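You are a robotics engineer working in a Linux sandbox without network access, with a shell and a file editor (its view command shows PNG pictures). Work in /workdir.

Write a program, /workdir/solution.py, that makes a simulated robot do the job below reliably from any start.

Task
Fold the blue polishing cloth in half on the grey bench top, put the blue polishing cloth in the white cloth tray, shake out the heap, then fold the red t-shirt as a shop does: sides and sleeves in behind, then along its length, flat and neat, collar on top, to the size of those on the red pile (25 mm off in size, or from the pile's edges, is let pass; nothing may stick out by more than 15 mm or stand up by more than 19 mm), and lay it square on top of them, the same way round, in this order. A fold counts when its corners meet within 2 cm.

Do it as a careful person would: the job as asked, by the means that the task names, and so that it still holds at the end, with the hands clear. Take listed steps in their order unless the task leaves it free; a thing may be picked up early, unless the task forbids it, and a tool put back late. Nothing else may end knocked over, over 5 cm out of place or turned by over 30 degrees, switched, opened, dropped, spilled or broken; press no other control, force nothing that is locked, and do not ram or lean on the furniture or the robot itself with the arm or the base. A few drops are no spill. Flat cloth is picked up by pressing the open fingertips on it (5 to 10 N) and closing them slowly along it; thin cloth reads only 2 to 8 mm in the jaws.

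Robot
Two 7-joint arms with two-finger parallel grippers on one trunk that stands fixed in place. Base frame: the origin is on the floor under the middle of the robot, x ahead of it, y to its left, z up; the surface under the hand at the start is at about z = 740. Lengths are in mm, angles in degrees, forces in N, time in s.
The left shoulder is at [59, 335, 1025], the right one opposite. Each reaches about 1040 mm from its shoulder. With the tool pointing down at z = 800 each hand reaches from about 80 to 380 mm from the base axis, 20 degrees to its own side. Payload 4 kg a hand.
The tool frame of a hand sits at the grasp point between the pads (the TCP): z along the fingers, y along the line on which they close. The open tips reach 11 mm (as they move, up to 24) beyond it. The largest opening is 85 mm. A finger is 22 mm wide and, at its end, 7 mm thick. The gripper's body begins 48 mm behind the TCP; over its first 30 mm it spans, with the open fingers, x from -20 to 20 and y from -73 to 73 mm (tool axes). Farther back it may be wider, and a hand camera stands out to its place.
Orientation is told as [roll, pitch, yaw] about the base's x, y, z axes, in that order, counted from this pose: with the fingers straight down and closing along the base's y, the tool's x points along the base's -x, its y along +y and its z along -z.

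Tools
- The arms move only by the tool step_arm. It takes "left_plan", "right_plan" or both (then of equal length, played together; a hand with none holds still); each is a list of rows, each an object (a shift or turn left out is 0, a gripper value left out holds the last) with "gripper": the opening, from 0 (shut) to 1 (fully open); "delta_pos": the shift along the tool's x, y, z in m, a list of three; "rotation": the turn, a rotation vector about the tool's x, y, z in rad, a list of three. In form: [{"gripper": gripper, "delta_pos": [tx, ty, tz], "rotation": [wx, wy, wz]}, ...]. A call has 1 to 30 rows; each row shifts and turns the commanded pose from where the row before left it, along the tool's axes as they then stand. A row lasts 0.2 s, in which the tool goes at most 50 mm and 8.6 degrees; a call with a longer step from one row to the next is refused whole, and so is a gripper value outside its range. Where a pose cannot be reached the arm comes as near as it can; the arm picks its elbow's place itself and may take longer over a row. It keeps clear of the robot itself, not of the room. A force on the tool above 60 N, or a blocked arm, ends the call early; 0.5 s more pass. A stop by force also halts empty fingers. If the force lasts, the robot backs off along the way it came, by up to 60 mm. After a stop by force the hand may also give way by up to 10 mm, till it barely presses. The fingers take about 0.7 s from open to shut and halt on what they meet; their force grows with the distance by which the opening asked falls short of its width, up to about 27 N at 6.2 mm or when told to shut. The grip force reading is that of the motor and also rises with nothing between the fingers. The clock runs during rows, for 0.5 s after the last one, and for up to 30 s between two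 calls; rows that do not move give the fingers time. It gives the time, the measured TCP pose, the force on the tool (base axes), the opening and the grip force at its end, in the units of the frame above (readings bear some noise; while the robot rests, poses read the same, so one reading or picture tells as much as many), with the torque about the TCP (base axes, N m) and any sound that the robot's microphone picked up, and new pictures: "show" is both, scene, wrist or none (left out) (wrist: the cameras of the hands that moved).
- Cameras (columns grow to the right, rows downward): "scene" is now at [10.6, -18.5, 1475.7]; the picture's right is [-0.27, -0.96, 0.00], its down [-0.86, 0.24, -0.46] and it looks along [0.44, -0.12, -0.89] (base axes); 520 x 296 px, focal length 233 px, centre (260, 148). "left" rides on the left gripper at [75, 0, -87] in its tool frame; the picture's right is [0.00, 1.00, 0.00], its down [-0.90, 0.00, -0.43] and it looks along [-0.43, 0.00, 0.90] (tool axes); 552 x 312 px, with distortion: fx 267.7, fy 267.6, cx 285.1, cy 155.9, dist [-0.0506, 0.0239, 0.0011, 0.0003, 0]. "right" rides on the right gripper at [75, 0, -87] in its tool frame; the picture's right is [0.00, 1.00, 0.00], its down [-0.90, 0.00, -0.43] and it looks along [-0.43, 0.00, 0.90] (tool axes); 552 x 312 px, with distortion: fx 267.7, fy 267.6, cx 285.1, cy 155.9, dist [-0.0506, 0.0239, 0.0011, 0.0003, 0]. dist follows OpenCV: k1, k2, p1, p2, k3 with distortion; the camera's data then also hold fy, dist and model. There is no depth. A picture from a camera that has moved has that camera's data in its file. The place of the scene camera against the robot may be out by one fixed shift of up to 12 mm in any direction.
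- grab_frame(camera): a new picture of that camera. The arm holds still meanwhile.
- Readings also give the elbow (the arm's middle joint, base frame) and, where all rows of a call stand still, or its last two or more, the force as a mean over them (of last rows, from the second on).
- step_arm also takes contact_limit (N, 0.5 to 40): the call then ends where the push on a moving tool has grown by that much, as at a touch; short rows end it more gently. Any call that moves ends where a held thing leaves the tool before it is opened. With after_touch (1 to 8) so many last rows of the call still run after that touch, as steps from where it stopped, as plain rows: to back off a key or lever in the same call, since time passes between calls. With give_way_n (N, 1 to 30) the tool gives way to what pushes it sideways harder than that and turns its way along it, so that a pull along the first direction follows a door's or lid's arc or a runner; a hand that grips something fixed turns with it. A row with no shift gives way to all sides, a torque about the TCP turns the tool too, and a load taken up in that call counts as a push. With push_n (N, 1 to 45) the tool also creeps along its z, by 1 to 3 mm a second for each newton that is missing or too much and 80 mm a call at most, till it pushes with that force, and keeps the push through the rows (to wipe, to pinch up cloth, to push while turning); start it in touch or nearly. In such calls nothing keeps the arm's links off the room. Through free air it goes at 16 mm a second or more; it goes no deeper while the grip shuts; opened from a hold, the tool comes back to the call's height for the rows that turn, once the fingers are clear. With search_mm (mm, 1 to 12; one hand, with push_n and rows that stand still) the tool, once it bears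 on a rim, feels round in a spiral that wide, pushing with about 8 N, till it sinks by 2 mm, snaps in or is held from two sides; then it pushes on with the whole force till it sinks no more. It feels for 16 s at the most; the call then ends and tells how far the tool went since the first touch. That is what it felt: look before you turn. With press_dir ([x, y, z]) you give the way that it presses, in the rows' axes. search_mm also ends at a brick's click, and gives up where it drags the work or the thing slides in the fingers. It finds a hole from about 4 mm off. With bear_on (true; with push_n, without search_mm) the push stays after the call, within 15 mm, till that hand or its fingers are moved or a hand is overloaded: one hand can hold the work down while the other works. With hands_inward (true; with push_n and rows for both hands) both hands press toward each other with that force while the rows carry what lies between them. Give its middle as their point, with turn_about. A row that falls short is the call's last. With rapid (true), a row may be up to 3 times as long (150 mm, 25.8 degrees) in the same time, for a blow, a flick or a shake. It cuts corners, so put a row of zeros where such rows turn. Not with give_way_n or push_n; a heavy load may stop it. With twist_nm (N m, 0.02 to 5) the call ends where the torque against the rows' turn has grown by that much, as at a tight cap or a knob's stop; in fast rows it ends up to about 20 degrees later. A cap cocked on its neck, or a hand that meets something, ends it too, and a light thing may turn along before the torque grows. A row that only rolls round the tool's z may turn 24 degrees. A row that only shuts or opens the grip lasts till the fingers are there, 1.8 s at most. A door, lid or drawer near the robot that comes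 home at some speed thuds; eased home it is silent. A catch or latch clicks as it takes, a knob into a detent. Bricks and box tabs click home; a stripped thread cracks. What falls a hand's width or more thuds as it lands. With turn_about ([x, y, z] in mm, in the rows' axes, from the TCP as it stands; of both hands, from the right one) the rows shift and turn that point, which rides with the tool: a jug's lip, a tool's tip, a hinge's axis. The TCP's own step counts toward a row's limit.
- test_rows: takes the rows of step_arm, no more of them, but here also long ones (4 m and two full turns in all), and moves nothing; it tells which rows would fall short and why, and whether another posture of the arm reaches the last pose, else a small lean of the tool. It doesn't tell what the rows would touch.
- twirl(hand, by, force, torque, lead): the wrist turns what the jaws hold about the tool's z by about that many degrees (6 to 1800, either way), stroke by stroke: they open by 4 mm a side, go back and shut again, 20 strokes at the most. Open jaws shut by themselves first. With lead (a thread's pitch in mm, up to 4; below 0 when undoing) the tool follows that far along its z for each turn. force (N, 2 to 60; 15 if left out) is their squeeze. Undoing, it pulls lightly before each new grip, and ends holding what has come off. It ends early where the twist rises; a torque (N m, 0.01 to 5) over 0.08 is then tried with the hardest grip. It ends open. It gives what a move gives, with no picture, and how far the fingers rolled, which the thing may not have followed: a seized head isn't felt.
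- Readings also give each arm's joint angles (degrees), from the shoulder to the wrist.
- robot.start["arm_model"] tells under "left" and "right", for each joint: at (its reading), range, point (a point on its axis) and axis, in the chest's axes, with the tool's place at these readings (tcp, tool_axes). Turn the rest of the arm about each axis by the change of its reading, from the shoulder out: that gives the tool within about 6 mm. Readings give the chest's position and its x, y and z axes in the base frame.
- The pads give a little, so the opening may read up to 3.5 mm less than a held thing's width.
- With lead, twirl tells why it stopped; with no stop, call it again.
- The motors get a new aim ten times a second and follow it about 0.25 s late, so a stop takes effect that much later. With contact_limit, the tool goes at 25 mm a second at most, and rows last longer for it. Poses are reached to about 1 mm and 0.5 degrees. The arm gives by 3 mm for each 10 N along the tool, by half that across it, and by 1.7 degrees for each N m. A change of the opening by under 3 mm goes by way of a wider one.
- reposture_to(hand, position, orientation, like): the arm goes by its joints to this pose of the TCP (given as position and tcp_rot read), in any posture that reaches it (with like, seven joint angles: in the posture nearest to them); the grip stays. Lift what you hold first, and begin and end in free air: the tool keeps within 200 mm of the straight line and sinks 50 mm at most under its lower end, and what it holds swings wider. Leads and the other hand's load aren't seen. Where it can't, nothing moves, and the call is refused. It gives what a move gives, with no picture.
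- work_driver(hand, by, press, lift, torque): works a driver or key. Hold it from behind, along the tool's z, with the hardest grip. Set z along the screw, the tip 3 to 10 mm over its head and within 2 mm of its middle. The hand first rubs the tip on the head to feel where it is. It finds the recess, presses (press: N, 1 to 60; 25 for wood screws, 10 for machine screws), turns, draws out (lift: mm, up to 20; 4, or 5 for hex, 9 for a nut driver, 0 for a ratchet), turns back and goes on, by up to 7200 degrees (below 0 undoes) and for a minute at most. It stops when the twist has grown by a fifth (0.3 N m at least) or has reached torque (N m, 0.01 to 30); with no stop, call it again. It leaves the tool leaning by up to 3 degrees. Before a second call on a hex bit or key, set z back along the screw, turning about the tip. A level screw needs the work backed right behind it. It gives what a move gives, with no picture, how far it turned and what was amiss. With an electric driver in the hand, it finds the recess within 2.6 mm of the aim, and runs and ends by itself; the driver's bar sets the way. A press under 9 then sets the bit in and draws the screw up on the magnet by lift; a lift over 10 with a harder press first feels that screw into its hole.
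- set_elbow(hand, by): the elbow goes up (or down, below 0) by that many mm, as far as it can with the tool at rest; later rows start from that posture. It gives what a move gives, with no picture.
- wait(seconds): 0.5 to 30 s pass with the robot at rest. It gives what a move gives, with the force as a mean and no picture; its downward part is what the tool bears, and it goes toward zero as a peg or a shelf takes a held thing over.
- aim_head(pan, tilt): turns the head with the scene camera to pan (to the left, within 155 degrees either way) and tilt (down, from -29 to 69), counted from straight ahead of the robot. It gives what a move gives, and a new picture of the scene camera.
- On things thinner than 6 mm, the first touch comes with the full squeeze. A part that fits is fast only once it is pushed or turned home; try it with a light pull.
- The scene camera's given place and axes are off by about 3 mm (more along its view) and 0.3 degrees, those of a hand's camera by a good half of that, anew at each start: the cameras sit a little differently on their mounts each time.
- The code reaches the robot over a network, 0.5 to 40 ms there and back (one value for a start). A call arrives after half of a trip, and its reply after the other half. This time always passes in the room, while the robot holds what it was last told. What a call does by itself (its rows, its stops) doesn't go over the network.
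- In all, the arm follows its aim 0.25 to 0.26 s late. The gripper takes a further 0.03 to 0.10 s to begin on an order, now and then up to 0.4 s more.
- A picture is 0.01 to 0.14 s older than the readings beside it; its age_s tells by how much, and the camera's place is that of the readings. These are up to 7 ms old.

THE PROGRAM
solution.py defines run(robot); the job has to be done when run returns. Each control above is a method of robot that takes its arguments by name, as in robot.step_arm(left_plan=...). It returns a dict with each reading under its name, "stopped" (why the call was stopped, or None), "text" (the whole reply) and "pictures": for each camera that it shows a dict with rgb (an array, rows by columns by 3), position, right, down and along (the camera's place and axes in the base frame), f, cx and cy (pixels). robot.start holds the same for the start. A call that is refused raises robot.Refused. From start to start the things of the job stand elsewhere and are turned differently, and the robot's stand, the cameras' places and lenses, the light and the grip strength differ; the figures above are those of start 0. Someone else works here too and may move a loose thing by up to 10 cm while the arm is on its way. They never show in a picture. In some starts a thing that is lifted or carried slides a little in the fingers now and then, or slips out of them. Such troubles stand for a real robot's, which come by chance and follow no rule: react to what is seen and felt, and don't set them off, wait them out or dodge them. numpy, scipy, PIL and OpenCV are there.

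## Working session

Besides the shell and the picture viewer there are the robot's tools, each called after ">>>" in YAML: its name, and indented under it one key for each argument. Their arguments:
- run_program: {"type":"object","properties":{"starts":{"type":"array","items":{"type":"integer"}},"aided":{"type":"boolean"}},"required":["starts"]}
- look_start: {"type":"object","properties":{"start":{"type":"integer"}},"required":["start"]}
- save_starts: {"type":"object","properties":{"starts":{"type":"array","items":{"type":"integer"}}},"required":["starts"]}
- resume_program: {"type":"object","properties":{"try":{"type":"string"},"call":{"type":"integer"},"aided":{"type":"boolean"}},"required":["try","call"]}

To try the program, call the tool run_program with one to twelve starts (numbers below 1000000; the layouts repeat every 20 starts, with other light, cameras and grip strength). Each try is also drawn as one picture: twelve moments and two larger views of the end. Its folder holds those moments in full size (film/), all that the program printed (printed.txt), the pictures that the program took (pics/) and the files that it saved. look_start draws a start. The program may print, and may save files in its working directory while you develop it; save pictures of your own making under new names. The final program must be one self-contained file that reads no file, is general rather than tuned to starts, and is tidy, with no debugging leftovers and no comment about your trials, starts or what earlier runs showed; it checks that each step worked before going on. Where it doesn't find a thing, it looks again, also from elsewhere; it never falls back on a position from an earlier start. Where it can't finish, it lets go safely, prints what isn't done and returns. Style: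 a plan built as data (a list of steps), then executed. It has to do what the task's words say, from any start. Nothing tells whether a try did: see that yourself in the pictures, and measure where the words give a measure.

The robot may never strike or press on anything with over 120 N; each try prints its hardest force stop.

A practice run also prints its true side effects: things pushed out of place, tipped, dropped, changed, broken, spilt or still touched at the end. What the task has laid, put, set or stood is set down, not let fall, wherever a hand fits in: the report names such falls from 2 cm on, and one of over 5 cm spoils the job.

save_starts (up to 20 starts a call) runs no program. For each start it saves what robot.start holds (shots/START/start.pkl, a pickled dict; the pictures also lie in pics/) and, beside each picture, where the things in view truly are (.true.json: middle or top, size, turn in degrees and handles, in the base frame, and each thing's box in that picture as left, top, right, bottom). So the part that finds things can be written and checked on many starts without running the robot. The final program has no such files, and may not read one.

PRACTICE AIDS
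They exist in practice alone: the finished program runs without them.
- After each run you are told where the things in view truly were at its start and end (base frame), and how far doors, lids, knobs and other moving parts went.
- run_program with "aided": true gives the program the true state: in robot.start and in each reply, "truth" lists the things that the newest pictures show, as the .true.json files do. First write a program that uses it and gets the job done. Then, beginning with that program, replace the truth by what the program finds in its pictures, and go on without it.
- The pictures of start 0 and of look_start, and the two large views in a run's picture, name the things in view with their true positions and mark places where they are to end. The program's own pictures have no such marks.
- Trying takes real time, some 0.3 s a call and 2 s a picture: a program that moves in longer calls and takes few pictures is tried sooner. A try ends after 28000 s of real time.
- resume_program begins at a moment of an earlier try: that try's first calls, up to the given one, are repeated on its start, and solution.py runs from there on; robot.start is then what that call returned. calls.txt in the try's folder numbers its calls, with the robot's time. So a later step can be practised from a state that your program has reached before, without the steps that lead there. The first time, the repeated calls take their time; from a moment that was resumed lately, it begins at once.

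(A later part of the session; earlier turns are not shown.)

```bash
cd /workdir && cat src/g_shirt.py src/h_plan.py
```

```text
SHIRT_LENGTH, SHIRT_WIDTH = 645.0, 450.0
HANG, LAID = vec(520, 555, BENCH_Z + 650), vec(455, -175, BENCH_Z + 6)
TO_THE_RIGHT = range(-125, -64, 5)
PACKET_Z = PILE_Z + 17


class ShirtJob(ClothJob):
    """The t-shirt."""

    stacked = False

    def draw_out(self, shirt, tip):
        """Hangs the shirt from a tip and lays it out lengthwise. Returns where that tip ends."""
        p = at(shirt.inside(tip, 18))
        R = self.reaching("left", p)
        top, end = vec(880, 440, BENCH_Z + 830), vec(350, -270, BENCH_Z + 10)
        legs = [leg(left=tips_at(p + 200 * UP, R)),
                leg(left=self.holding("left", vec(600, (p[1] + 450) / 2, BENCH_Z + 620), 60)),
                leg(left=self.holding("left", vec(720, 420, top[2]), 80, 0)),
                leg(left=self.holding("left", top, 80)),
                leg(20, left=self.holding("left", at(mix(top, end, 0.18), BENCH_Z + 700), 70)),
                leg(left=self.holding("left", at(mix(top, end, 0.6), BENCH_Z + 330), 45)),
                leg(left=self.holding("left", end, 25))]
        self.pinch({"left": Grip(p, R, 50)}, legs)
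        self.carry(*legs[:4])
        self.carry(*legs[4:])
        self.release({"left": flat(end - top)}, 50)
        return [end]

    def throw(self, shirt, tips):
        """Hangs the shirt from two opposite tips, draws them apart, shakes it and lays it toward the robot.
        Returns where the tips end."""
        top = vec(520, WORK_Y, BENCH_Z + 505)

        def laying(width):
            swing = [(590, 505), (660, 505), (715, 490), (745, 440), (745, 370)]
            return ([self.stretched(vec(x, WORK_Y, BENCH_Z + z), width * LEFT, 62, 150) for x, z in swing],
                    [self.stretched(vec(545, WORK_Y, BENCH_Z + 180), width * LEFT, 45),
                     self.stretched(vec(345, WORK_Y, BENCH_Z + 8), width * LEFT, 30)])

        grips, lift, _ = self.lifting(shirt, tips, 16, top, 62)
        apart = self.stretched(top, 400 * LEFT, 62, 5)
        self.pinch(grips, lift + [apart] + sum(laying(370), []))
        self.carry(*lift)
        self.go(apart, contact_limit=2.0)
        self.expect_held(HANDS)
        width = norm(self.tips("left") - self.tips("right")) / 2 - 3
        log("RESULT width", 2 * width)
        self.carry(*self.shaking(self.pose), rapid=True)
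        self.carry({**self.stretched(top, width * LEFT, 62), "rows": 4})
        swing, lay = laying(width)
        self.carry(*swing, rapid=True)
        self.carry(*lay)
        ends = [self.tips(h) for h in HANDS]
        self.release({h: 0.5 * SIDE[h] * LEFT - 0.5 * AHEAD for h in HANDS}, 44)
        return ends

    def unstack(self):
        """Takes the shirt off the pile again and sets it down on the bench."""
        p = at(self.pile.point(70, 60), PILE_Z + 14)
        R = self.reaching("right", p)
        legs = [leg(30, right=tips_at(p + 200 * UP, R)), leg(right=self.holding("right", p + vec(0, 60, 620), 65)),
                leg(right=self.holding("right", vec(600, 230, p[2] + 620), 65)),
                leg(right=self.holding("right", vec(520, -100, BENCH_Z + 25), 20))]
        self.pinch({"right": Grip(p, R, 70)}, legs)
        self.carry(*legs[:1])
        self.stacked = False
        self.carry(*legs[1:])
        self.release({"right": -LEFT}, 60)

    def shake_out(self):
        """Hangs and shakes the heap by its farthest tips until the neck and both shoulders lie open."""
        if self.stacked:
            self.unstack()
        shirt = self.find_shirt()
        ends, drawn, thrown = [shirt.centre], 0, 0
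        for _ in range(12):
            check_time()
            hull = shirt.corners(1)
            fresh = [p for p in hull if min(norm(p - end) for end in ends) > 120] or hull
            tips = max(itertools.product(fresh, hull), key=lambda pair: norm(pair[0] - pair[1]))
            span = norm(tips[0] - tips[1])
            log("RESULT span", drawn, thrown, span)
            if span > (620 if 0 < thrown < 3 else 780 - 35 * drawn):
                ends, drawn, thrown = self.throw(shirt, tips), 0, thrown + 1
            else:
                tip = shirt.farthest_along(AHEAD) if thrown else shirt.farthest_from(ends[0])
                ends, drawn, thrown = self.draw_out(shirt, tip), drawn + 1, 0
            self.shirt = shirt = self.find_shirt()
            if thrown:
                error, neck = find_neck(shirt, range(-70, 71, 5))
                log("RESULT neck", error, heading(neck.way), "area", shirt.area / 1000)
                if shirt.area > 160000 and error < 4.3 and 28 < abs(heading(neck.way)) < 52:
                    self.neck = neck
                    return
        raise Failed("the t-shirt does not fall open")

    def shoulder_grip(self, h, points, closing):
        """A pinch that closes as nearly along that line as the arm allows and does not stretch the yoke."""
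        p = points[h]

        def cost(angle):
            R = self.gripping(h, p, turn(UP, angle) @ closing)
            return abs(angle) / 2 + np.degrees(np.arccos(-0.9999 * R[2, 2])) + self.awkwardness(h, p, R)

        R = self.gripping(h, p, turn(UP, min(range(-80, 91, 10), key=cost)) @ closing)
        return Grip(p, R, 44, 22 * (R[:, 1] @ flat(points[OTHER[h]] - p)) * R[:, 1])

    def spread(self, neck, side, apart, end):
        """Hangs the shirt by its shoulders, the left hand on that side of the neck, and lays it across the bench
        with its collar to the right."""
        points = {}
        for h in HANDS:
            seam = neck.point(-yoke_drop(apart), side * SIDE[h] * apart)
            seen = self.shirt.edge[np.argmin(np.linalg.norm(self.shirt.edge - seam, axis=1))]
            points[h] = at(self.shirt.inside(seen, 14))
        grips = {h: self.shoulder_grip(h, points, turn(UP, (20 - 5 * side) * SIDE[h]) @ neck.way) for h in HANDS}
        held = {h: g.p + g.slide for h, g in grips.items()}
        middle, half = (held["left"] + held["right"]) / 2, (held["left"] - held["right"]) / 2
        line = heading(end - HANG) + 90
        angle = wrap(heading(half) - 90) + 90 - line

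        def both(centre, turned, tilt, speed=48.0, wider=V["wider"]):
            poses = {}
            tips = {h: centre + SIDE[h] * (norm(half) + wider) * toward(line + angle * (1 - turned)) for h in HANDS}
            for h, p in tips.items():
                azimuth = -SIDE[h] * max(np.interp(p[0], (330, 650), (75, 30)), -SIDE[h] * heading(p - self.chain[h].shoulder))
                yaw = heading(grips[h].R[:, 1]) + 90 - angle * turned
                poses[h] = self.holding(h, p, max(tilt, self.leaning(h, tips)), azimuth, yaw)
            return leg(speed, **poses)

        over, low = vec(490, 130, HANG[2]), HANG - V["low"] * UP
        lift = [leg(30, **{h: tips_at(p + 60 * UP, grips[h].R) for h, p in held.items()})]
        lift += [both(mix(middle, over, s), 0.7 * s * s, 70 * s) for s in (0.35, 0.6, 0.8, 1.0)]
        lift += [both(mix(over, HANG, 0.5), 0.9, 70), both(mix(over, HANG, 0.8), 1, 70, 30), both(HANG, 1, 70, 15)]
        lay = [both(low, 1, 65, 25), both(mix(low, end, 0.2) + 40 * UP, 1, 55, 25),
               both(mix(low, end, 0.6), 1, 25, V["speed"]), both(end, 1, 0, V["speed"], 0)]
        self.pinch(grips, lift + lay)
        self.carry(*lift, {**lift[-1], "rows": 3})
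        self.carry(*lay)
        self.release({h: -0.7 * LEFT + 0.3 * SIDE[h] * AHEAD for h in HANDS}, 40)

    def face_up(self, neck):
        chest = Box(neck.point(-230, 0), neck.way, 260, 300)
        return ((self.view.light > 1.15) & self.shirt.mask & (chest.outside(GRID) < 0)).sum() * CELL ** 2 > 60

    def hem_corners(self, neck):
        return {side: at(self.shirt.farthest_along(side * across(neck.way) - neck.way)) for side in (1, -1)}

    def survey_shirt(self, reach=115.0):
        """Looks steeply down on the shirt where it has been spread. Returns by how much its yoke is out of shape."""
        self.shirt = self.find_shirt(self.look(left=self.view_pose("left", vec(510, 310, BENCH_Z), 580, -90, 10),
                                               right=self.view_pose("right", vec(480, -35, BENCH_Z), 580, 90, 14)))
        error, self.neck = find_neck(self.shirt, TO_THE_RIGHT, reach)
        return error

    def lay_flat(self):
        """Spreads the shirt by its shoulders, turning it over if need be, till it lies smooth and face up."""
        for turns in range(7):
            check_time()
            side = 1 if self.face_up(self.neck) else -1
            if side * self.neck.way[0] > -0.4:
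                self.spread(self.neck, side, V["shoulder"], LAID)
            else:
                self.spread(self.neck, -side, V["shoulder"], LAID + 65 * AHEAD)
            error, neck = self.survey_shirt(150), self.neck
            hem = neck.local(np.array(list(self.hem_corners(neck).values())))
            (length, skew), width, up = hem.mean(0), norm(hem[0] - hem[1]), self.face_up(neck)
            log("RESULT flat", error, heading(neck.way), "up" if up else "down", "hem", length, skew, width, "area", self.shirt.area / 1000)
            if error > 9 or self.shirt.area < 200000:
                break
            if up and error < 4 and width > 440 - 6 * turns and abs(length + SHIRT_LENGTH) < 35 and abs(skew) < 75:
                return
        raise Failed("the t-shirt does not come to lie flat")

    def fold_side(self, side, shoulder, hem):
        """Lifts the fold line of one side, so that the side and its sleeve hang, and lays the body back over them."""
        line = flat(hem - shoulder)
        ends = {h: self.shirt.crossing((shoulder + hem) / 2, SIDE[h] * line) for h in HANDS}
        out = -side * across(line)
        points = {"left": ends["left"] - 17 * line, "right": ends["right"] + 18 * line}
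        grips = {h: Grip(p, self.gripping(h, p, out), {"left": 58, "right": 44}[h]) for h, p in points.items()}
        drag, pull = 14, 22

        def both(height, lean, speed, rows=1, pull=0.0, drag=0.0):
            places = {h: p + height * (UP - out) + 5 * UP + drag * out + SIDE[h] * pull * line for h, p in points.items()}
            return leg(speed, rows, **{h: tips_at(p, self.rolled(h, p, grips[h].R, -out, lean)) for h, p in places.items()})

        hang = 200
        legs = [both(30, 0, 15, 1, pull / 2), both(hang + 35, 0, 30, 1, pull), both(hang + 30, 0, 5, 3, pull), both(hang - 40, 5, 18, 1, pull),
                both(12, 25, 24, 1, pull, drag), both(0, 30, 6, 1, 2, drag)]
        self.pinch(grips, legs)
        log("RESULT fold", side, "held", self.opening("left"), self.opening("right"))
        self.carry(*legs[:3])
        self.carry(*legs[3:])
        self.release({h: out + 0.2 * SIDE[h] * line for h in HANDS}, 24)
        self.survey_shirt()

    def sides(self, depths):
        """The shirt's far and near edges at these distances below the collar, and the way toward the collar."""
        way = self.shirt.box(self.neck.way).way
        return [np.array([self.shirt.crossing(self.neck.centre - d * way, s * across(way)) for d in depths])
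                for s in (1, -1)] + [way]

    def fold_far_side(self):
        hem, (top, bottom) = self.hem_corners(self.neck), (self.pile.width + vec(*V["strip"])) / 2
        self.fold_side(1, self.neck.point(-yoke_drop(top), top), mix(hem[-1], hem[1], 0.5 + bottom / SHIRT_WIDTH))

    def fold_near_side(self):
        far, _, way = self.sides((90, 590))
        self.fold_side(-1, *(far - np.outer(self.pile.width + vec(*V["strip"]) + 3, across(way))))
        far, near, way = self.sides((70, 200, 360, 500, 610))
        log("RESULT strip", V["strip"], (far - self.neck.centre) @ across(way), (far - near) @ across(way), "top", TRUTH.get("red t-shirt", {}).get("top_z"))

    def stack(self):
        """Lifts the strip at its cross fold, so that the hem's half hangs behind, and lays it on the pile."""
        self.find_pile()
        pile, strip = self.pile, self.shirt.box(-LEFT)
        neck = self.neck
        hem = self.hem_corners(neck)
        line = flat(across(neck.way) + flat(hem[1] - hem[-1]))
        w, inset = V["mid"]
        ridge = w / 2 - 6
        length = pile.length + 22
        points = {h: self.shirt.crossing(neck.centre - length * strip.way, SIDE[h] * line) - inset * SIDE[h] * line for h in HANDS}
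        middle, half = (points["left"] + points["right"]) / 2, norm(points["left"] - points["right"]) / 2
        end = pile.point(ridge - 6 - pile.length / 2, 0) + 14 * UP
        needed = self.reaching("left", end + half * across(pile.way), heading(pile.way) - 90)
        tilts = {"left": max(30, np.degrees(np.arccos(-0.9999 * needed[2, 2]))), "right": 28}
        grips = {h: Grip(p, self.reaching(h, p, heading(-SIDE[h] * line), tilts[h]), w) for h, p in points.items()}
        angle = wrap(heading(across(pile.way)) - heading(line))
        hang = length - ridge

        def both(centre, half, turned, lean, speed=35.0, rows=1):
            yaw, poses = turn(UP, angle * turned), {}
            for h in HANDS:
                p, R = centre + SIDE[h] * half * (yaw @ line), yaw @ grips[h].R
                axes = self.giving(h, p, R, -across(yaw @ line), lean)
                poses[h] = tips_at(p + 12 * ((axes - R)[:, 2] @ yaw @ line) * (yaw @ line), axes)
            return leg(speed, rows, **poses)

        top = middle + vec(0, -120, hang + 25)
        start = end + hang * pile.way + hang * UP
        over = start + 25 * UP

        def laying(half):
            return ([both(top + (over - top) * s + 25 * (1 - s) * UP, half, t, 50 * s) for s, t in ((0.25, 0.6), (0.5, 0.9), (0.75, 1), (1, 1))],
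                    [both(over, half, 1, 50, 5, 4)] +
                    [both(start + (end - start) * s, half, 1, 50 + (V["lean"] - 50) * s, 20) for s in (0.05, 0.25, 0.5, 0.75, 1)])

        taut = half + V["taut"]
        lift = [both(middle + 60 * UP, half + 2, 0, 0, 15), both(top, taut, 0.15, 0, 30)]
        carry, lay = laying(taut)
        self.pinch(grips, lift + carry + lay, None, V["force"])
        held = self.opening("left"), self.opening("right")
        self.carry(*lift)
        log("RESULT mid", w, inset, V["taut"], "held", *held, self.opening("left"), self.opening("right"), "apart", 2 * taut)
        self.carry(*carry)
        self.snap("scene")
        self.carry(*lay)
        self.stacked = True
        self.release({h: 0.3 * SIDE[h] * across(pile.way) - pile.way for h in HANDS}, 28)

    def check_stacked(self):
        packet, printed = self.see_pile(PACKET_Z)
        off, box = self.pile.extents(packet.edge) - self.pile_extents, packet.box(self.pile.way)
        local = self.pile.local(packet.edge)
        widths = [np.ptp(local[np.abs(local[:, 0] - d) < 15, 1]) for d in (-140, -50, 30, 100)]
        log("RESULT packet off", off.T.ravel(), "size", off[1] - off[0], "widths", vec(*widths), "top", TRUTH.get("red t-shirt", {}).get("top_z"))
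        picture = self.look(right=self.view_pose("right", self.pile.centre, 400, 60, 55))[0]
        cv2.imwrite(f"side{_N[0]}.jpg", np.clip(picture.colour * 140, 0, 255).astype(np.uint8)[..., ::-1])
        if (max(np.abs(off).max(), np.abs(off[1] - off[0]).max()) > 25 or len(printed) < 300
                or np.abs(box.local(packet.edge)[:, 1]).max() > box.width / 2 + 15):
            raise Failed("the t-shirt does not lie neat and square on the pile")


# ---------------------------------------------------------------- the plan

Step = namedtuple("Step", "task actions back", defaults=(0,))

# Each step ends by looking at what it has done. After a failure the work goes back by that many steps.
PLAN = [
    Step("find the cloth, the tray and the pile", [ShirtJob.find_things]),
    Step("fold the blue cloth in half", [ShirtJob.fold_cloth]),
    Step("put the blue cloth in the tray", [ShirtJob.fetch_tray, ShirtJob.stow_cloth, ShirtJob.check_stowed], 1),
    Step("slide the tray aside to make room", [ShirtJob.park_tray]),
    Step("shake out the heap", [ShirtJob.shake_out]),
    Step("lay the t-shirt flat", [ShirtJob.lay_flat], 1),
    Step("fold its sides and sleeves in behind", [ShirtJob.fold_far_side, ShirtJob.fold_near_side], 2),
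    Step("fold it along its length and lay it on the pile", [ShirtJob.stack, ShirtJob.check_stacked], 3),
    Step("slide the tray back to its place", [ShirtJob.unpark_tray, ShirtJob.return_tray, ShirtJob.check_stowed]),
]
```

```bash
cd /workdir && cat src/c_vision.py src/e_job.py
```

```text
# ---------------------------------------------------------------- seeing

CELL = 2.0
GRID = np.stack(np.meshgrid(np.arange(BENCH_NEAR - 60, BENCH_FAR + 40, CELL),
                            np.arange(BENCH_RIGHT, BENCH_LEFT + 40, CELL), [0.0], indexing="ij"), -1)[:, :, 0]
ON_BENCH = (GRID[..., 0] > BENCH_NEAR) & (GRID[..., 0] < BENCH_FAR) & (GRID[..., 1] < BENCH_LEFT)


def disc(radius):
    size = 2 * int(radius / CELL) + 1
    return cv2.getStructuringElement(cv2.MORPH_ELLIPSE, (size, size))


def opened(mask, radius):
    return cv2.morphologyEx(mask.astype(np.uint8), cv2.MORPH_OPEN, disc(radius)) > 0


def closed(mask, radius):
    return cv2.morphologyEx(mask.astype(np.uint8), cv2.MORPH_CLOSE, disc(radius)) > 0


def sample(field, points):
    """The values of a map of the bench at these points."""
    index = (np.asarray(points)[..., :2] - GRID[0, 0, :2]) / CELL
    return ndimage.map_coordinates(field, np.moveaxis(index, -1, 0), output=float, order=1, mode="nearest")


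class Picture:
    """A camera picture with its colours told against the bench's grey and the robot masked out."""

    def __init__(self, data, arms, camera):
        self.position = vec(*data["position"])
        self.axes = np.array([data["right"], data["down"], data["along"]], float)
        self.focal = vec(data["f"], data.get("fy") or data["f"])
        self.centre = vec(data["cx"], data["cy"])
        self.dist = np.zeros(5) if data.get("dist") is None else vec(*data["dist"])
        self.trust = 1.0 if camera in HANDS else 0.1
        rgb = np.asarray(data["rgb"], np.float32)
        self.clear = self.unhidden(rgb.shape[:2], arms, camera)
        pixels = self.project(GRID[::5, ::5] + BENCH_Z * UP)
        colours = self.warp(rgb, pixels)[(self.warp(self.clear, pixels) > 0) & ON_BENCH[::5, ::5]]
        greys = colours[colours.min(1) > np.maximum(50, 0.68 * colours.max(1))]
        self.colour = rgb / (np.median(greys, 0) if len(greys) > 10 else np.float32([128, 128, 118]))

    def project(self, points):
        local = (points - self.position) @ self.axes.T
        x, y = np.moveaxis(local[..., :2] / np.maximum(local[..., 2:], 1.0), -1, 0)
        k1, k2, p1, p2, k3 = self.dist
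        r2 = np.minimum(x * x + y * y, 3.0)
        k = 1 + r2 * (k1 + r2 * (k2 + r2 * k3)) + 2 * p1 * np.clip(y, -2, 2) + 2 * p2 * np.clip(x, -2, 2)
        pixels = np.stack([x * k + p2 * r2, y * k + p1 * r2], -1) * self.focal + self.centre
        return np.clip(pixels, -9999, 9999).astype(np.float32)

    @staticmethod
    def warp(image, pixels):
        return cv2.remap(image, pixels, None, cv2.INTER_LINEAR)

    def unhidden(self, size, arms, camera):
        """Per pixel 0 where the robot may be in the way, rising to 1 away from it and from the border."""
        free = np.pad(np.ones((size[0] - 2, size[1] - 2), np.uint8), 1)
        for h in HANDS:
            half = min(WIDE, arms.opening(h)) / 2
            for side in (1, -1):
                finger = [(x * across_x, side * y, z) for across_x in (1, -1) for x, y, z in (
                    (13, half - 3, tip_reach(2 * half) + 2), (13, half + 10, tip_reach(2 * half) + 2),
                    (15, half - 3, -30), (20, half + 34, -32), (24, 76, -75), (24, half - 3, -75))]
                points = arms.position(h) + np.array(finger) @ arms.axes(h).T
                if ((points - self.position) @ self.axes[2]).min() > 5:
                    hull = cv2.convexHull(self.project(points).astype(np.int32))
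                    cv2.fillConvexPoly(free, hull, 0)
                    cv2.polylines(free, [hull], True, 0, 2 if h == camera else 8)
            for p, radius in zip(arms.chain[h].spheres(arms.joints(h)), Chain.RADII[:10 if h == camera else None]):
                depth = (p - self.position) @ self.axes[2]
                if depth > max(radius, 0.4 * norm(p - self.position)):
                    reach = self.focal[0] * (radius + 22) * norm(p - self.position) / depth ** 2
                    cv2.circle(free, self.project(p).astype(int).tolist(), int(reach), 0, -1)
        return np.minimum(cv2.distanceTransform(free, cv2.DIST_L2, 3) / 8, 1) ** 2


class TopView:
    """Pictures joined into one map of the level at height z; the sharpest view of a place counts most."""

    def __init__(self, pictures, z):
        self.z = z
        points = GRID + z * UP
        total, weight = np.full(GRID.shape, 1e-14), np.full(GRID.shape[:2], 1e-14)
        for picture in pictures:
            pixels = picture.project(points)
            sharpness = picture.focal[0] * (picture.position[2] - z) / ((points - picture.position) ** 2).sum(-1)
            w = picture.trust * picture.warp(picture.clear, pixels) * sharpness ** 6
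            total += w[..., None] * picture.warp(picture.colour, pixels)
            weight += w
        self.seen = weight > 1e-12
        self.colour = total / weight[..., None]
        r, g, b = np.moveaxis(self.colour, -1, 0)
        self.red = (r - g - np.maximum(0, g - b)) / (r + g + 0.1) > 0.15
        self.blue = (b - r) / (b + r + 0.1) > 0.17
        self.light = self.colour.min(-1)

    def patches(self, mask, least_area):
        """The connected parts of a mask, largest first."""
        labels, _ = ndimage.label(opened(mask, 2))
        sizes = np.bincount(labels.ravel())[1:] * CELL ** 2
        return [Patch(labels == i + 1, self.z) for i in np.argsort(-sizes) if sizes[i] >= least_area]


class Patch:
    """A connected region of a top view, with its holes filled."""

    def __init__(self, mask, z):
        self.solid = mask
        self.mask = ndimage.binary_fill_holes(mask)
        self.cells = GRID[self.mask] + z * UP
        self.centre = self.cells.mean(0)
        self.area = len(self.cells) * CELL ** 2
        contour = max(cv2.findContours(self.mask.astype(np.uint8), cv2.RETR_EXTERNAL, cv2.CHAIN_APPROX_NONE)[0], key=len)
        self.edge = GRID[contour[:, 0, 1], contour[:, 0, 0]] + z * UP

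    def corners(self, tolerance):
        """The corners of the convex hull, in order round it."""
        hull = cv2.approxPolyDP(cv2.convexHull(self.edge[:, :2].astype(np.float32)), tolerance, True)
        return [at(p, self.centre[2]) for p in hull[:, 0]]

    def farthest_from(self, p):
        return self.edge[np.argmax(np.linalg.norm((self.edge - p)[:, :2], axis=1))]

    def farthest_along(self, way):
        return self.edge[np.argmax(self.edge @ way)]

    def inside(self, tip, depth):
        """The point that far in from a tip of the outline."""
        near = self.cells[np.linalg.norm(self.cells - tip, axis=1) < 50]
        return tip + depth * flat(near.mean(0) - tip)

    def crossing(self, p, way):
        """Where a line from the inner point p along way leaves the patch."""
        points = at(p) + np.arange(900)[:, None] * way
        steps = np.argmax(sample(self.mask, points) < 0.5)
        if steps == 0:
            raise Failed("the cloth does not lie as it should")
        return points[steps]

    def box(self, way=AHEAD):
        """The rectangle along which most of the outline runs, its length taken on the axis nearest to way."""
        centre, _, angle = cv2.minAreaRect(self.edge[:, :2].astype(np.float32))
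        way = toward(heading(way) + wrap(angle - heading(way), 90))
        first = Box(at(centre, self.centre[2]), way, np.ptp(self.edge @ way), np.ptp(self.edge @ across(way)))
        fit = optimize.least_squares(lambda v: first.changed(*v).outside(self.edge), np.zeros(5),
                                     loss="soft_l1", f_scale=2.0)
        return first.changed(*fit.x).changed(0, 0, 0, CELL, CELL)


class Box:
    """A level rectangle: its length runs along way, its width across it."""

    def __init__(self, centre, way, length, width):
        self.centre, self.way, self.length, self.width = centre, way, length, width

    def changed(self, x, y, angle, longer, wider):
        return Box(self.centre + vec(x, y, 0), toward(heading(self.way) + angle), self.length + longer, self.width + wider)

    def point(self, along, left):
        return self.centre + along * self.way + left * across(self.way)

    def local(self, points):
        return (points - self.centre) @ np.c_[self.way, across(self.way)]

    def extents(self, points):
        """The least and the greatest of the points' places along and across the rectangle."""
        return np.array([self.local(points).min(0), self.local(points).max(0)])

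    def outside(self, points):
        """How far points lie beyond the rectangle; below 0 inside it."""
        return (np.abs(self.local(points)) - vec(self.length, self.width) / 2).max(-1)


# The upper outline of the t-shirt: mm from its middle line, and mm below the collar's corners.
YOKE = np.array([[0, 23], [25, 21], [48, 13], [68, 0], [86, 12], [140, 31], [210, 58], [360, 150]], float)


def yoke_drop(side):
    return np.interp(np.abs(side), *YOKE.T)


def find_neck(patch, angles, reach=150.0):
    """Where the outline is most like a neck between two shoulders: its mean error in mm, and a frame
    with its centre between the collar's corners and its way pointing out of the neck."""
    depth = CELL * (ndimage.distance_transform_edt(patch.mask) - ndimage.distance_transform_edt(~patch.mask))
    side = np.r_[np.arange(-reach, reach + 1, 10), np.arange(-75, 76, 10)]
    drop = yoke_drop(side)

    def errors(x, y, angle):
        c, s = np.cos(np.radians(angle)), np.sin(np.radians(angle))
        return sample(depth, np.stack([x - drop * c - side * s, y - drop * s + side * c], -1))

    fits = []
    for angle in angles:
        centres = patch.edge[::2] + YOKE[0, 1] * toward(angle)
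        error = np.abs(errors(centres[:, :1], centres[:, 1:2], angle)).mean(1)
        error[sample(depth, centres - 90 * toward(angle)) < 30] = np.inf
        fits.append((error.min(), *centres[error.argmin(), :2], angle))
    fits = [optimize.least_squares(lambda v: errors(*v), fit[1:], loss="soft_l1", f_scale=2.0) for fit in sorted(fits)[:4]]
    best = min(fits, key=lambda fit: fit.cost)
    return np.abs(best.fun).mean(), Box(at(best.x), toward(best.x[2]), 0.0, 0.0)


# ---------------------------------------------------------------- the job

TRAY_LENGTH, TRAY_WIDTH, TRAY_FLOOR_Z = 320.0, 200.0, 744.0
PILE_Z = 784.0
WORK_Y = 75.0


def still_there(patch, colour, tolerance=9.0):
    """A check on fresh pictures that the outline of a patch has not moved."""
    def check(pictures, points):
        view = TopView(pictures, patch.centre[2])
        near = view.seen & np.any([np.linalg.norm((GRID - p)[..., :2], axis=-1) < 110 for p in points], 0)
        return not opened(near & (getattr(view, colour) ^ patch.solid), tolerance).any()
    return check


class Bench(Hands):
    """Finds the things on the bench."""

    def __init__(self, robot):
        super().__init__(robot)
        self.pile = self.pile_extents = self.tray = self.tray_home = self.cloth = self.shirt = self.view = None

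    def watching(self, h):
        return self.view_pose(h, vec(540, WORK_Y + 175 * SIDE[h], BENCH_Z), 590, -80 * SIDE[h], 22)

    def overview(self):
        return self.look(**{h: self.watching(h) for h in HANDS}) + self.snap("scene")

    def close_up(self, h, p, distance, azimuth=None):
        other = OTHER[h]
        self.begin([leg(**{h: self.view_pose(h, p, distance, azimuth), other: self.watching(other)})], self.HALVES[:1])
        return self.snap(h)

    def search(self, what, finder, pictures=None):
        """What finder makes of the pictures; if nothing, it looks again from other places."""
        looks = [self.overview,
                 lambda: self.close_up("right", vec(600, -520, BENCH_Z), 620, 0) + self.snap("left", "scene"),
                 lambda: self.close_up("left", vec(620, 200, BENCH_Z), 620, 0) + self.snap("right", "scene")]
        for look in ([lambda: pictures] if pictures else []) + looks:
            found = finder(look())
            if found is not None:
                return found
        raise Failed(f"the {what} is not to be seen")

    def see_pile(self, z):
        """The outline of the top of the pile, taken to be at that height, and the cells of its print."""
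        def finder(pictures):
            view = TopView(pictures, z)
            found = [(p, GRID[p.mask & (view.light > 1.1)]) for p in view.patches(closed(view.red, 8), 45000)
                     if (norm(p.centre - self.pile.centre) < 160 if self.pile else p.area < 130000)]
            return max(found, key=lambda f: len(f[1]), default=None)

        centre = self.pile.centre if self.pile else self.search("pile", finder)[0].centre
        for _ in range(2):
            patch, printed = self.search("pile", finder, self.close_up("right", centre + 15 * AHEAD, 560, 0))
            if norm((patch.centre - centre)[:2]) < 35:
                break
            centre = patch.centre
        return patch, printed

    def find_pile(self):
        patch, printed = self.see_pile(PILE_Z)
        self.pile = patch.box(flat(patch.centre - printed.mean(0)) if len(printed) else AHEAD)
        self.pile_extents = self.pile.extents(patch.edge)

    def find_tray(self, pictures=None):
        def finder(pictures):
            view = TopView(pictures, TRAY_FLOOR_Z)
            found = []
            for level, load in itertools.product(np.arange(1.1, 1.6, 0.07), (False, view.blue)):
                for patch in view.patches(closed((view.light > level) | load, 6) & ON_BENCH, 9000)[:3]:
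                    hull = np.zeros(patch.mask.shape, np.uint8)
                    cv2.fillConvexPoly(hull, cv2.convexHull(cv2.findNonZero(patch.mask.astype(np.uint8))), 1)
                    whole = Patch(hull > 0, TRAY_FLOOR_Z)
                    box = whole.box(LEFT)
                    if box.length < box.width:
                        box = Box(box.centre, across(box.way), box.width, box.length)
                    found.append((abs(box.length - TRAY_LENGTH + 16) + abs(box.width - TRAY_WIDTH + 16)
                                  + 4 * np.abs(box.outside(whole.edge)).mean(), box))
            error, box = min(found, key=lambda f: f[0], default=(np.inf, None))
            return box if error < 55 else None

        self.tray = self.search("tray", finder, pictures)
        return self.tray

    def find_cloth(self, pictures=None, z=BENCH_Z + 2):
        def finder(pictures):
            view = TopView(pictures, z)
            return next(iter(view.patches(view.blue & ON_BENCH, 6000)), None)

        return self.search("blue cloth", finder, pictures)

    def find_shirt(self, pictures=None, z=BENCH_Z + 4):
        def finder(pictures):
            self.view = TopView(pictures, z)
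            shadow = self.pile.changed(20, -40, 0, 90, 130)
            return next(iter(self.view.patches(self.view.red & (shadow.outside(GRID) > 0), 12000)), None)

        return self.search("red t-shirt", finder, pictures)

    def find_things(self):
        self.call("aim_head", pan=-5, tilt=50)
        self.find_pile()
        pictures = self.overview()
        self.find_tray(pictures)
        self.cloth = self.find_cloth(pictures)
```

```bash
cd /workdir && cat src/f_cloth.py; cat dev/dry.sh dev/sum.sh dev/pv.py dev/fake.py
```

```text
CLOTH_SIZE = 250.0
FOLD_PLACE = vec(725, 170, BENCH_Z)
OPEN_PLACE = vec(745, 150, BENCH_Z)
TRAY_ROUTE = [Box(vec(x, y, TRAY_FLOOR_Z), LEFT, TRAY_LENGTH, TRAY_WIDTH)
              for x, y in ((490, 220), (760, 200), (820, 100), (875, -100), (875, -570))]


def middle_line(cloth):
    """The left and right ends of the cloth's middle line if the near or the far half lies open, else None."""
    way, found = cloth.box().way, []
    for end in (1, -1):
        corners = np.array([at(cloth.farthest_along(end * way + side * across(way))) for side in (1, -1)])
        inward = end * across(unit(corners[0] - corners[1]))
        half = Box(corners.mean(0) + 100 * inward, inward, 200, norm(corners[0] - corners[1]))
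        rim = cloth.edge[half.local(cloth.edge)[:, 0] < 35]
        if abs(half.width - CLOTH_SIZE) < 12 and np.abs(half.outside(rim)).max() < 14:
            found.append(corners + CLOTH_SIZE / 2 * inward)
    return np.mean(found, 0) if found and cloth.area > 0.7 * CLOTH_SIZE ** 2 else None


def lies_halved(cloth):
    """Whether the outline is that of the cloth folded along the robot's y, corner on corner."""
    box = cloth.box()
    edge = box.local(cloth.edge)
    return (abs(box.length - CLOTH_SIZE / 2) < 11 and abs(box.width - CLOTH_SIZE) < 12
            and np.ptp(edge[edge[:, 0] > 25, 1]) < CLOTH_SIZE + 10 and np.abs(box.outside(cloth.edge)).max() < 12)


class ClothJob(Bench):
    """The polishing cloth and its tray."""

    def inspect_cloth(self, p):
        self.cloth = self.find_cloth(self.close_up("left", p, 450, 0))
        if norm((self.cloth.centre - p)[:2]) > 35:
            self.cloth = self.find_cloth(self.close_up("left", self.cloth.centre, 480, 0))
        return self.cloth

    def halve(self, cloth, ends):
        """Lifts the cloth by its middle line, so that the halves hang together, and lays it down like that."""
        line, half = unit(ends[0] - ends[1]), norm(ends[0] - ends[1]) / 2 - 20
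        points = {h: ends.mean(0) + SIDE[h] * half * line + 2.5 * across(line) for h in HANDS}
        grips = {h: Grip(p, self.reaching(h, p, heading(line)), 36) for h, p in points.items()}
        places = {h: FOLD_PLACE + 12 * AHEAD + SIDE[h] * half * LEFT for h in HANDS}
        legs = self.laying(grips, places, -AHEAD, CLOTH_SIZE / 2 - 18, 25)
        self.pinch(grips, legs, still_there(cloth, "blue"), 8)
        self.carry(*legs)
        self.release({h: -0.5 * AHEAD for h in HANDS}, 24)

    def lay_by_edge(self, cloth, tips):
        """Hangs the cloth from the ends of an edge and lays it down again. Returns where they end."""
        grips, legs, half = self.lifting(cloth, tips, 26, OPEN_PLACE + 290 * UP, 50)
        way = np.sign((cloth.centre - tips[0]) @ across(grips["left"].p - grips["right"].p)) * AHEAD
        legs += [self.stretched(OPEN_PLACE + along * way + height * UP, half * LEFT, tilt, 25)
                 for along, height, tilt in ((-145, 285, 50), (-145, 240, 50), (110, 7, 30))]
        self.pinch(grips, legs)
        self.carry(*legs)
        ends = [self.tips(h) for h in HANDS]
        self.release({h: 0.6 * SIDE[h] * LEFT + 0.6 * way for h in HANDS}, 44)
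        return ends

    def lay_by_tip(self, cloth, tip):
        """Hangs the cloth from a tip, shakes it and lays it down again. Returns where that tip ends."""
        p, end = at(cloth.inside(tip, 18)), OPEN_PLACE + vec(40, -150, 8)
        R = self.gripping("left", p, p - tip)
        legs = [leg(left=tips_at(p + 200 * UP, R)), leg(left=self.holding("left", end + vec(0, 400, 400), 55))]
        shake, lay = self.shaking(legs[-1]["poses"]), leg(30, left=self.holding("left", end, 30))
        self.pinch({"left": Grip(p, R, 44)}, legs + shake + [lay])
        self.carry(*legs)
        self.carry(*shake, rapid=True)
        self.carry(lay)
        self.release({"left": -LEFT}, 44)
        return [end]

    def open_cloth(self, cloth, ends, gained):
        """Hangs a rumpled cloth from what is most like a true edge, or from a tip if that has not helped."""
        tips = cloth.corners(9)
        ways = [flat(b - a) for a, b in zip(tips[-1:] + tips, tips)]
        flaws = vec(*(40 * abs(a @ b) + 500 * (abs(self.tray.outside(cloth.inside(p, 18))) < 32)
                      for p, a, b in zip(tips, ways, ways[1:] + ways)))
        stale = vec(*(any(norm(p - end) < 70 for end in ends) for p in tips))
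        costs = flaws + stale * (40 if len(ends) == 2 else -20)
        cost, i = min((costs[i] + costs[i - 1] + 1.5 * abs(norm(tips[i] - tips[i - 1]) - CLOTH_SIZE), i)
                      for i in range(len(tips)))
        if cost < 110 and (len(ends) == 1 or gained or cloth.area > 0.68 * CLOTH_SIZE ** 2):
            return self.lay_by_edge(cloth, (tips[i], tips[i - 1]))
        out = np.linalg.norm(tips - cloth.centre, axis=1)
        return self.lay_by_tip(cloth, tips[np.argmax(out - flaws / 2 - 100 * stale)])

    def fold_cloth(self):
        """Folds the cloth; if it is rumpled or out of reach, it is first hung and laid open."""
        cloth = before = self.inspect_cloth(self.cloth.centre)
        ends = []
        for _ in range(16):
            check_time()
            if lies_halved(cloth):
                return
            line = middle_line(cloth)
            log("RESULT cloth", line is not None, cloth.area / 625)
            if line is not None and 560 < line[:, 0].max() < 780:
                self.halve(cloth, line)
                ends = []
            else:
                ends = self.open_cloth(cloth, ends, cloth.area > before.area + 3000)
            before, cloth = cloth, self.inspect_cloth(OPEN_PLACE + 10 * AHEAD if ends else FOLD_PLACE + 60 * AHEAD)
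        raise Failed("the blue cloth does not come to lie folded")

    def stowed(self):
        return self.tray.outside(self.cloth.edge).max() < -3 and lies_halved(self.cloth)

    def check_stowed(self):
        pictures = self.close_up("left", self.tray.centre, 420, 0)
        self.find_tray(pictures)
        self.cloth = self.find_cloth(pictures, TRAY_FLOOR_Z + 3)
        log("RESULT stowed", lies_halved(self.cloth), self.tray.outside(self.cloth.edge).max())
        if not self.stowed():
            raise Failed("the blue cloth does not lie folded in the tray")

    def stow_cloth(self):
        """Scoops up the cloth's fold and draws the cloth over the rim into the tray."""
        tray, cloth = self.tray, self.inspect_cloth(self.cloth.centre)
        if self.stowed():
            return
        box = cloth.box()
        half = box.width / 2 - 28
        grips = {h: self.edge_grip(h, cloth.crossing(box.point(0, SIDE[h] * half), -box.way), box.way, 26, 48, 25)
                 for h in HANDS}
        inward = -across(tray.way)

        def both(back, height, speed):
            tips = {h: tray.point(SIDE[h] * half, box.length / 2 - 21 - back) + height * UP for h in HANDS}
            return leg(speed, **{h: tips_at(p, self.giving(h, p, aim(heading(tray.way)), inward, 30)) for h, p in tips.items()})

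        legs = [leg(15, **{h: tips_at(g.p + g.slide + 45 * UP - 35 * box.way, g.R) for h, g in grips.items()}),
                both(150, 60, 30), both(45, 45, 25), both(0, 5, 15)]
        self.pinch(grips, legs, still_there(cloth, "blue"), 4)
        log("RESULT edge", self.opening("left"), self.opening("right"))
        self.carry(*legs)
        self.release({h: -0.5 * inward for h in HANDS}, 16)

    def tray_is_at(self, place):
        seen = self.tray
        for _ in range(2):
            before, seen = seen, self.find_tray(self.close_up("right", seen.centre, 400))
            if norm(seen.centre - before.centre) < 40:
                break
        return norm(seen.centre - place.centre) < 22 and abs(wrap(heading(seen.way) - heading(place.way))) < 8

    def slide_tray(self, route, tilt):
        """Takes the tray by the rim at its right end and slides it along what is left of the route."""
        def holding(box, opening=0.0, height=0.0):
            rim = at(box.point(3 - TRAY_LENGTH / 2, 0), TRAY_FLOOR_Z + 5 + height)
            R = aim(heading(box.way) - 90, tilt)
            return tips_at(rim, self.nearest("right", rim, R) if height > 50 else R, opening)

        for _ in range(3):
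            there, tray = self.tray_is_at(route[-1]), self.tray
            self.tray_home = self.tray_home or tray
            if there:
                return
            legs = [leg(right=holding(tray, 30, 130), left=self.watching("left")),
                    leg(30, right=holding(tray, 30, 25)), leg(12, right=holding(tray, 30))]
            first = np.argmin([norm(box.centre - tray.centre) for box in route])
            slide = [leg(35, right=holding(box)) for box in route[first:]]
            self.begin(legs + slide)
            self.move(*legs[1:], leg(rows=3, right=holding(tray)))
            self.expect_held(["right"])
            self.carry(*slide)
            self.release({"right": 0 * UP}, 26)
            self.tray = route[-1]
        raise Failed("the tray does not come to its place")

    def fetch_tray(self):
        self.slide_tray(TRAY_ROUTE[:1], 14)

    def park_tray(self):
        self.slide_tray(TRAY_ROUTE[1:], 40)

    def unpark_tray(self):
        self.slide_tray(TRAY_ROUTE[::-1], 40)

    def return_tray(self):
        self.slide_tray([self.tray_home], 14)
#!/bin/bash
# usage: dry.sh exp starts...
cd /workdir; e=$1; shift
cat src/*.py dev/dbg.py dev/$e.py > solution.py
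printf '%s\n' "$@" | OMP_NUM_THREADS=1 xargs -P2 -I{} sh -c 'python dev/fake.py {} 2>&1 | tail -8'
for n in "$@"; do echo "== $n: $(grep '^\[' /tmp/fake_start$n/log.txt | tail -1 | cut -c1-22) repost $(grep -c reposture /tmp/fake_start$n/log.txt)"; grep -v '! FAST 1[3-6]' /tmp/fake_start$n/log.txt | grep -B1 -E '! |FAILED|plan cost|NOTHING' | grep -v '^--' | sed 's/ F\[[^]]*\]//g; s/ o[0-9.]* / /g; s/ [0-9]*s t=[0-9.]*//' | cut -c1-170 | head -${LINES_MAX:-14}; done
#!/bin/bash
r=$1; shift
for n in "$@"; do echo -n "== $n: "; sed -n "/STEP ${FROM:-}/,\$p" /workdir/runs/${r}_start$n/log.txt | grep -E 'RESULT|! ' | grep -v 'as much as was asked' | grep -E "${G:-.}" | sed -E 's/RESULT //; s/; the commanded pose.*//; s/ +/ /g; s/([0-9]{2,})\.[0-9]/\1/g; s/, /,/g' | cut -c1-${W:-100} | tr '\n' ';'; echo; done
"""packets: pv.py run starts..."""
import sys,glob,cv2,re,numpy as np
from mont import mont
ims=[]
for n in sys.argv[2:]:
    d=f'/workdir/runs/{sys.argv[1]}_start{n}' if ':' not in n else '/workdir/runs/%s_start%s'%tuple(n.split(':'))
    L=[m for l in open(d+'/log.txt') for m in [re.match(r'\s+see (v\d+_pile) (\S+) (\S+) (\d+) (\d+)',l)] if m]
    m=L[-2]; c=eval(m[2]); u,v=(538-c[1])/2,(1026-c[0])/2; s=1.7
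    M=cv2.getRotationMatrix2D((u,v),-float(m[3]),s); M[:,2]+=(175-u,205-v)
    im=cv2.warpAffine(cv2.imread(f'{d}/{L[-1][1]}.jpg'),M,(350,410),flags=cv2.INTER_CUBIC)
    im=np.clip(im*1.35,0,255).astype(np.uint8)
    cv2.rectangle(im,(int(175-68.5*s),int(205-95*s)),(int(175+68.5*s),int(205+85*s)),(0,255,0),1)
    cv2.putText(im,n,(3,14),0,0.5,(0,255,255),1)
    side=cv2.imread(d+'/side.jpg')
    if side is not None: im=np.vstack([im,np.clip(side[10:200,110:460]*1.35,0,255).astype(np.uint8)])
    ims.append(im)
mont(ims,'/workdir/pics/m.png',4)
"""Kinematic stand-in for the robot with flat drawn pictures, for dry runs."""
import pickle, json, numpy as np, cv2, traceback
from scipy.spatial.transform import Rotation as Rot
_h=[(225,0),(228,390),(280,365),(360,495),(210,587),(140,614),(86,633),(68,645),(48,632),(25,624)]
T=np.array([(-225,0)]+_h+[(-x,y) for x,y in _h[:0:-1]],float)
def rect(c,a,l,w):
    u=np.array([np.cos(np.radians(a)),np.sin(np.radians(a))]); v=np.array([-u[1],u[0]])
    return np.array([c[:2]+u*l/2*i+v*w/2*j for i,j in((1,1),(1,-1),(-1,-1),(-1,1))])
def place(P,a,b,A,B,side):
    u=(b-a)/np.linalg.norm(b-a); U=(B-A)/np.linalg.norm(B-A)
    v=np.array([-u[1],u[0]]); v*=np.sign((T.mean(0)-a)@v); W=np.array([-U[1],U[0]]); W*=np.sign(W@side)
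    return (A+B)/2+np.outer((P-(a+b)/2)@u,U)+np.outer((P-(a+b)/2)@v,W)
PR=rect(np.array([0,400.]),0,130,90)
class Fake:
    class Refused(Exception): pass
    def __init__(self, S, n=0):
        self.S=S; self.n=n
        self.start=pickle.load(open(f'/workdir/shots/{n}/start.pkl','rb'))
        self.c={h:S.Chain(self.start,h) for h in S.HANDS}
        self.q={h:self.c[h].q0.copy() for h in S.HANDS}
        self.cmd={h:self.c[h].forward(self.q[h])[:2] for h in S.HANDS}
        self.o={h:85.0 for h in S.HANDS}; self.t=0; self.pics=self.start['pictures']
        tr=[t for t in json.load(open(f'/workdir/shots/{n}/pics/000_scene.true.json'))['things'] if 'tray' in t['name'] and 'centre' in t][0]
        pc,pa=[((441,-568),-12),((487,-525),12),((434,-590),-13),((441,-611),3),((514,-534),-12),((456,-587),-5),((500,-600),10),((491,-575),18),((460,-609),8),((474,-542),-22),((405,-578),0),((483,-555),-12)][n%12]; pc=np.array(pc,float)
        self.P=dict(tray=rect(np.array(tr['centre']),tr['yaw'],304,184),pile=rect(pc,pa,330,280),pp=rect(pc-90*S.toward(pa)[:2],pa,80,120),
            blue=np.array([(594,419),(589,169),(842,162),(846,412)],float),shirt=np.array([(370,-60),(600,-120),(500,-250),(380,-280)],float))
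        self.throws=0
    def released(self,hands):
        S=self.S; names=[f.name for f in traceback.extract_stack()]
        tip={h:(self.cmd[h][0]+24*self.cmd[h][1][:,2])[:2] for h in S.HANDS}; L,R=tip['left'],tip['right']; X=np.array([1.,0])
        a=S.heading(L-R)-90
        if 'let_go' in names: return
        if 'halve' in names or 'stow_cloth' in names: self.P['blue']=rect((L+R)/2+50*S.toward(a)[:2],a,125,250)
        elif 'slide_tray' in names:
            y=self.cmd['right'][1][:2,1]; y=y*np.sign(y[1]); self.P['tray']=rect(R+157*y,S.heading(y),304,184)
            if 'fetch_tray' not in names: self.P['blue']=rect(R+157*y,S.heading(y),250,125)
        elif 'draw_out' in names: self.P['shirt']=L+np.array([(0,-15),(260,300),(330,670),(80,400)]); self.P.pop('print',0)
        elif 'throw' in names:
            s=1 if self.n%2 else -1; self.up=self.n//2%2
            P=np.array([(228,390)]+_h[2:]+[(-x,y) for x,y in _h[:0:-1]]+[(-225,0)],float)
            args=(T[0],T[4],*((L,R) if s>0 else (R,L)),X); k=np.array([-1,1]); m=(L+R)*(1,0)
            f=lambda Q:place(Q,*args) if place(P,*args)[:,0].mean()>L[0] else place(Q,*args)*k+m
            self.P['shirt']=f(P); self.first=True
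            if self.up: self.P['print']=f(PR)
        elif 'spread' in names:
            if not self.first: self.up=1
            self.first=False; self.o0=(L+R)/2+(0,575); self.Q=T.copy()
            self.P['shirt']=self.o0+T*(1,-1); self.P.pop('print',0)
            if self.up: self.P['print']=self.o0+PR*(1,-1)
        elif 'fold_side' in names:
            s=np.sign(L[0]-self.o0[0]); self.Q[:,0]=s*np.minimum(s*self.Q[:,0],140); self.P['shirt']=self.o0+self.Q*(1,-1)
        elif 'stack' in names: self.P.pop('shirt',0); self.P.pop('print',0)
        elif hasattr(S,'fake_released'): S.fake_released(self,names,L,R)
    def reply(self,text=''):
        r=dict(self.start); r['text']=text or 't:'; r['t']=round(self.t,1); r['pictures']={}
        for h in self.S.HANDS:
            p,R,_,_=self.c[h].forward(self.q[h])
            r[h+'_position']=p.round(1).tolist(); r[h+'_tcp_rot']=Rot.from_matrix(R@self.S.FINGERS_DOWN).as_euler('xyz',degrees=True).tolist()
            r[h+'_joint angles']=np.degrees(self.q[h]).tolist(); r[h+'_opening']=round(max(3.0,self.o[h]),1)
            d=self.S.tips_at(self.S.at(p),R,self.o[h])[0][2]-p[2]
            r[h+'_wrist_force']=[0,0,max(0,(d+3)*1.4)]
        return r
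    def step_arm(self,left_plan=None,right_plan=None,rapid=False,**k):
        text=[]; plans={h:p for h,p in (('left',left_plan),('right',right_plan)) if p}
        n=max(map(len,plans.values())); worst={h:0 for h in plans}; gap=1e9; fast=0
        for i in range(n):
            opening=[h for h in plans if self.o[h]==0 and plans[h][i]['gripper']>0]
            if opening: self.released(opening)
            for h,plan in plans.items():
                row=plan[i]; p,R=self.cmd[h]
                assert np.linalg.norm(row['delta_pos'])<=0.05*(3 if rapid else 1)+1e-9 and np.degrees(np.linalg.norm(row['rotation']))<=8.6*(3 if rapid else 1)
                self.cmd[h]=(p+R@np.array(row['delta_pos'])*1000,R@Rot.from_rotvec(row['rotation']).as_matrix())
                q=self.q[h]; self.q[h],m=self.c[h].follow(self.q[h],*self.cmd[h],10); worst[h]=max(worst[h],m); self.o[h]=row['gripper']*85
                fast=max(fast,np.degrees(np.abs(q-self.q[h]).max()))
            a,b=(self.c[h].spheres(self.q[h]) for h in self.S.HANDS); Rr=self.S.Chain.RADII
            gap=min(gap,(np.linalg.norm(a[:,None]-b,axis=-1)-Rr[:,None]-Rr).min())
        text=[f'MISS {h} {m:.0f}' for h,m in worst.items() if m>3]+([f'GAP {gap:.0f}'] if gap<25 else [])+([f'FAST {fast:.0f}'] if fast>13 else [])
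        self.t+=n*.2+.5
        return self.reply('\n'.join(text))
    def reposture_to(self,hand,position,orientation,like):
        self.t+=np.abs(np.degrees(self.q[hand])-like).max()/20
        self.q[hand]=np.radians(like); self.cmd[hand]=self.c[hand].forward(self.q[hand])[:2]
        return self.reply()
    def aim_head(self,**k): return self.reply()
    def grab_frame(self,camera):
        d=dict(self.pics[camera]); d['dist']=None
        if camera!='scene':
            p,R=self.c[camera].forward(self.q[camera])[:2]
            d.update(position=p+R@[75,0,-87],right=R@[0,1,0],down=R@[-.9026,0,-.4305],along=R@[-.4305,0,.9026])
        tex=np.full((1200,1800,3),130,np.uint8)
        for k,c in dict(tray=(220,220,220),pile=(120,45,42),pp=(220,210,190),blue=(70,120,160),shirt=(120,45,42),print=(220,210,190)).items():
            if k in self.P: cv2.fillPoly(tex,[np.round(self.P[k][:,::-1]+(1000,0)).astype(np.int32)],c)
        K=np.array([[d['f'],0,d['cx']],[0,d['f'],d['cy']],[0,0,1]]); A=np.array([d['right'],d['down'],d['along']])
        H=K@A@np.c_[[0,1,0],[1,0,0],np.array([0,-1000,743])-d['position']]
        d['rgb']=cv2.warpPerspective(tex,H,d['rgb'].shape[1::-1],borderValue=(130,130,130))
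        return {'pictures':{camera:d},'text':'','stopped':None}
    def wait(self,seconds): self.t+=seconds; return self.reply()
if __name__=='__main__':
    import sys,os,importlib.util,shutil
    n=int(sys.argv[1]); d=f'/tmp/fake_start{n}'; shutil.rmtree(d,ignore_errors=True); os.makedirs(d); os.chdir(d)
    sp=importlib.util.spec_from_file_location('S','/workdir/solution.py'); S=importlib.util.module_from_spec(sp); sp.loader.exec_module(S)
    S.run(Fake(S,n%20))
```

```bash
cd /workdir && time dev/dry.sh e10 44 45
```

```text
== 44: [181 19s t=409.6] clos repost 15
== 45: [185 19s t=416.5] clos repost 18
real	0m20.760s
user	0m39.383s
sys	0m0.897s
```

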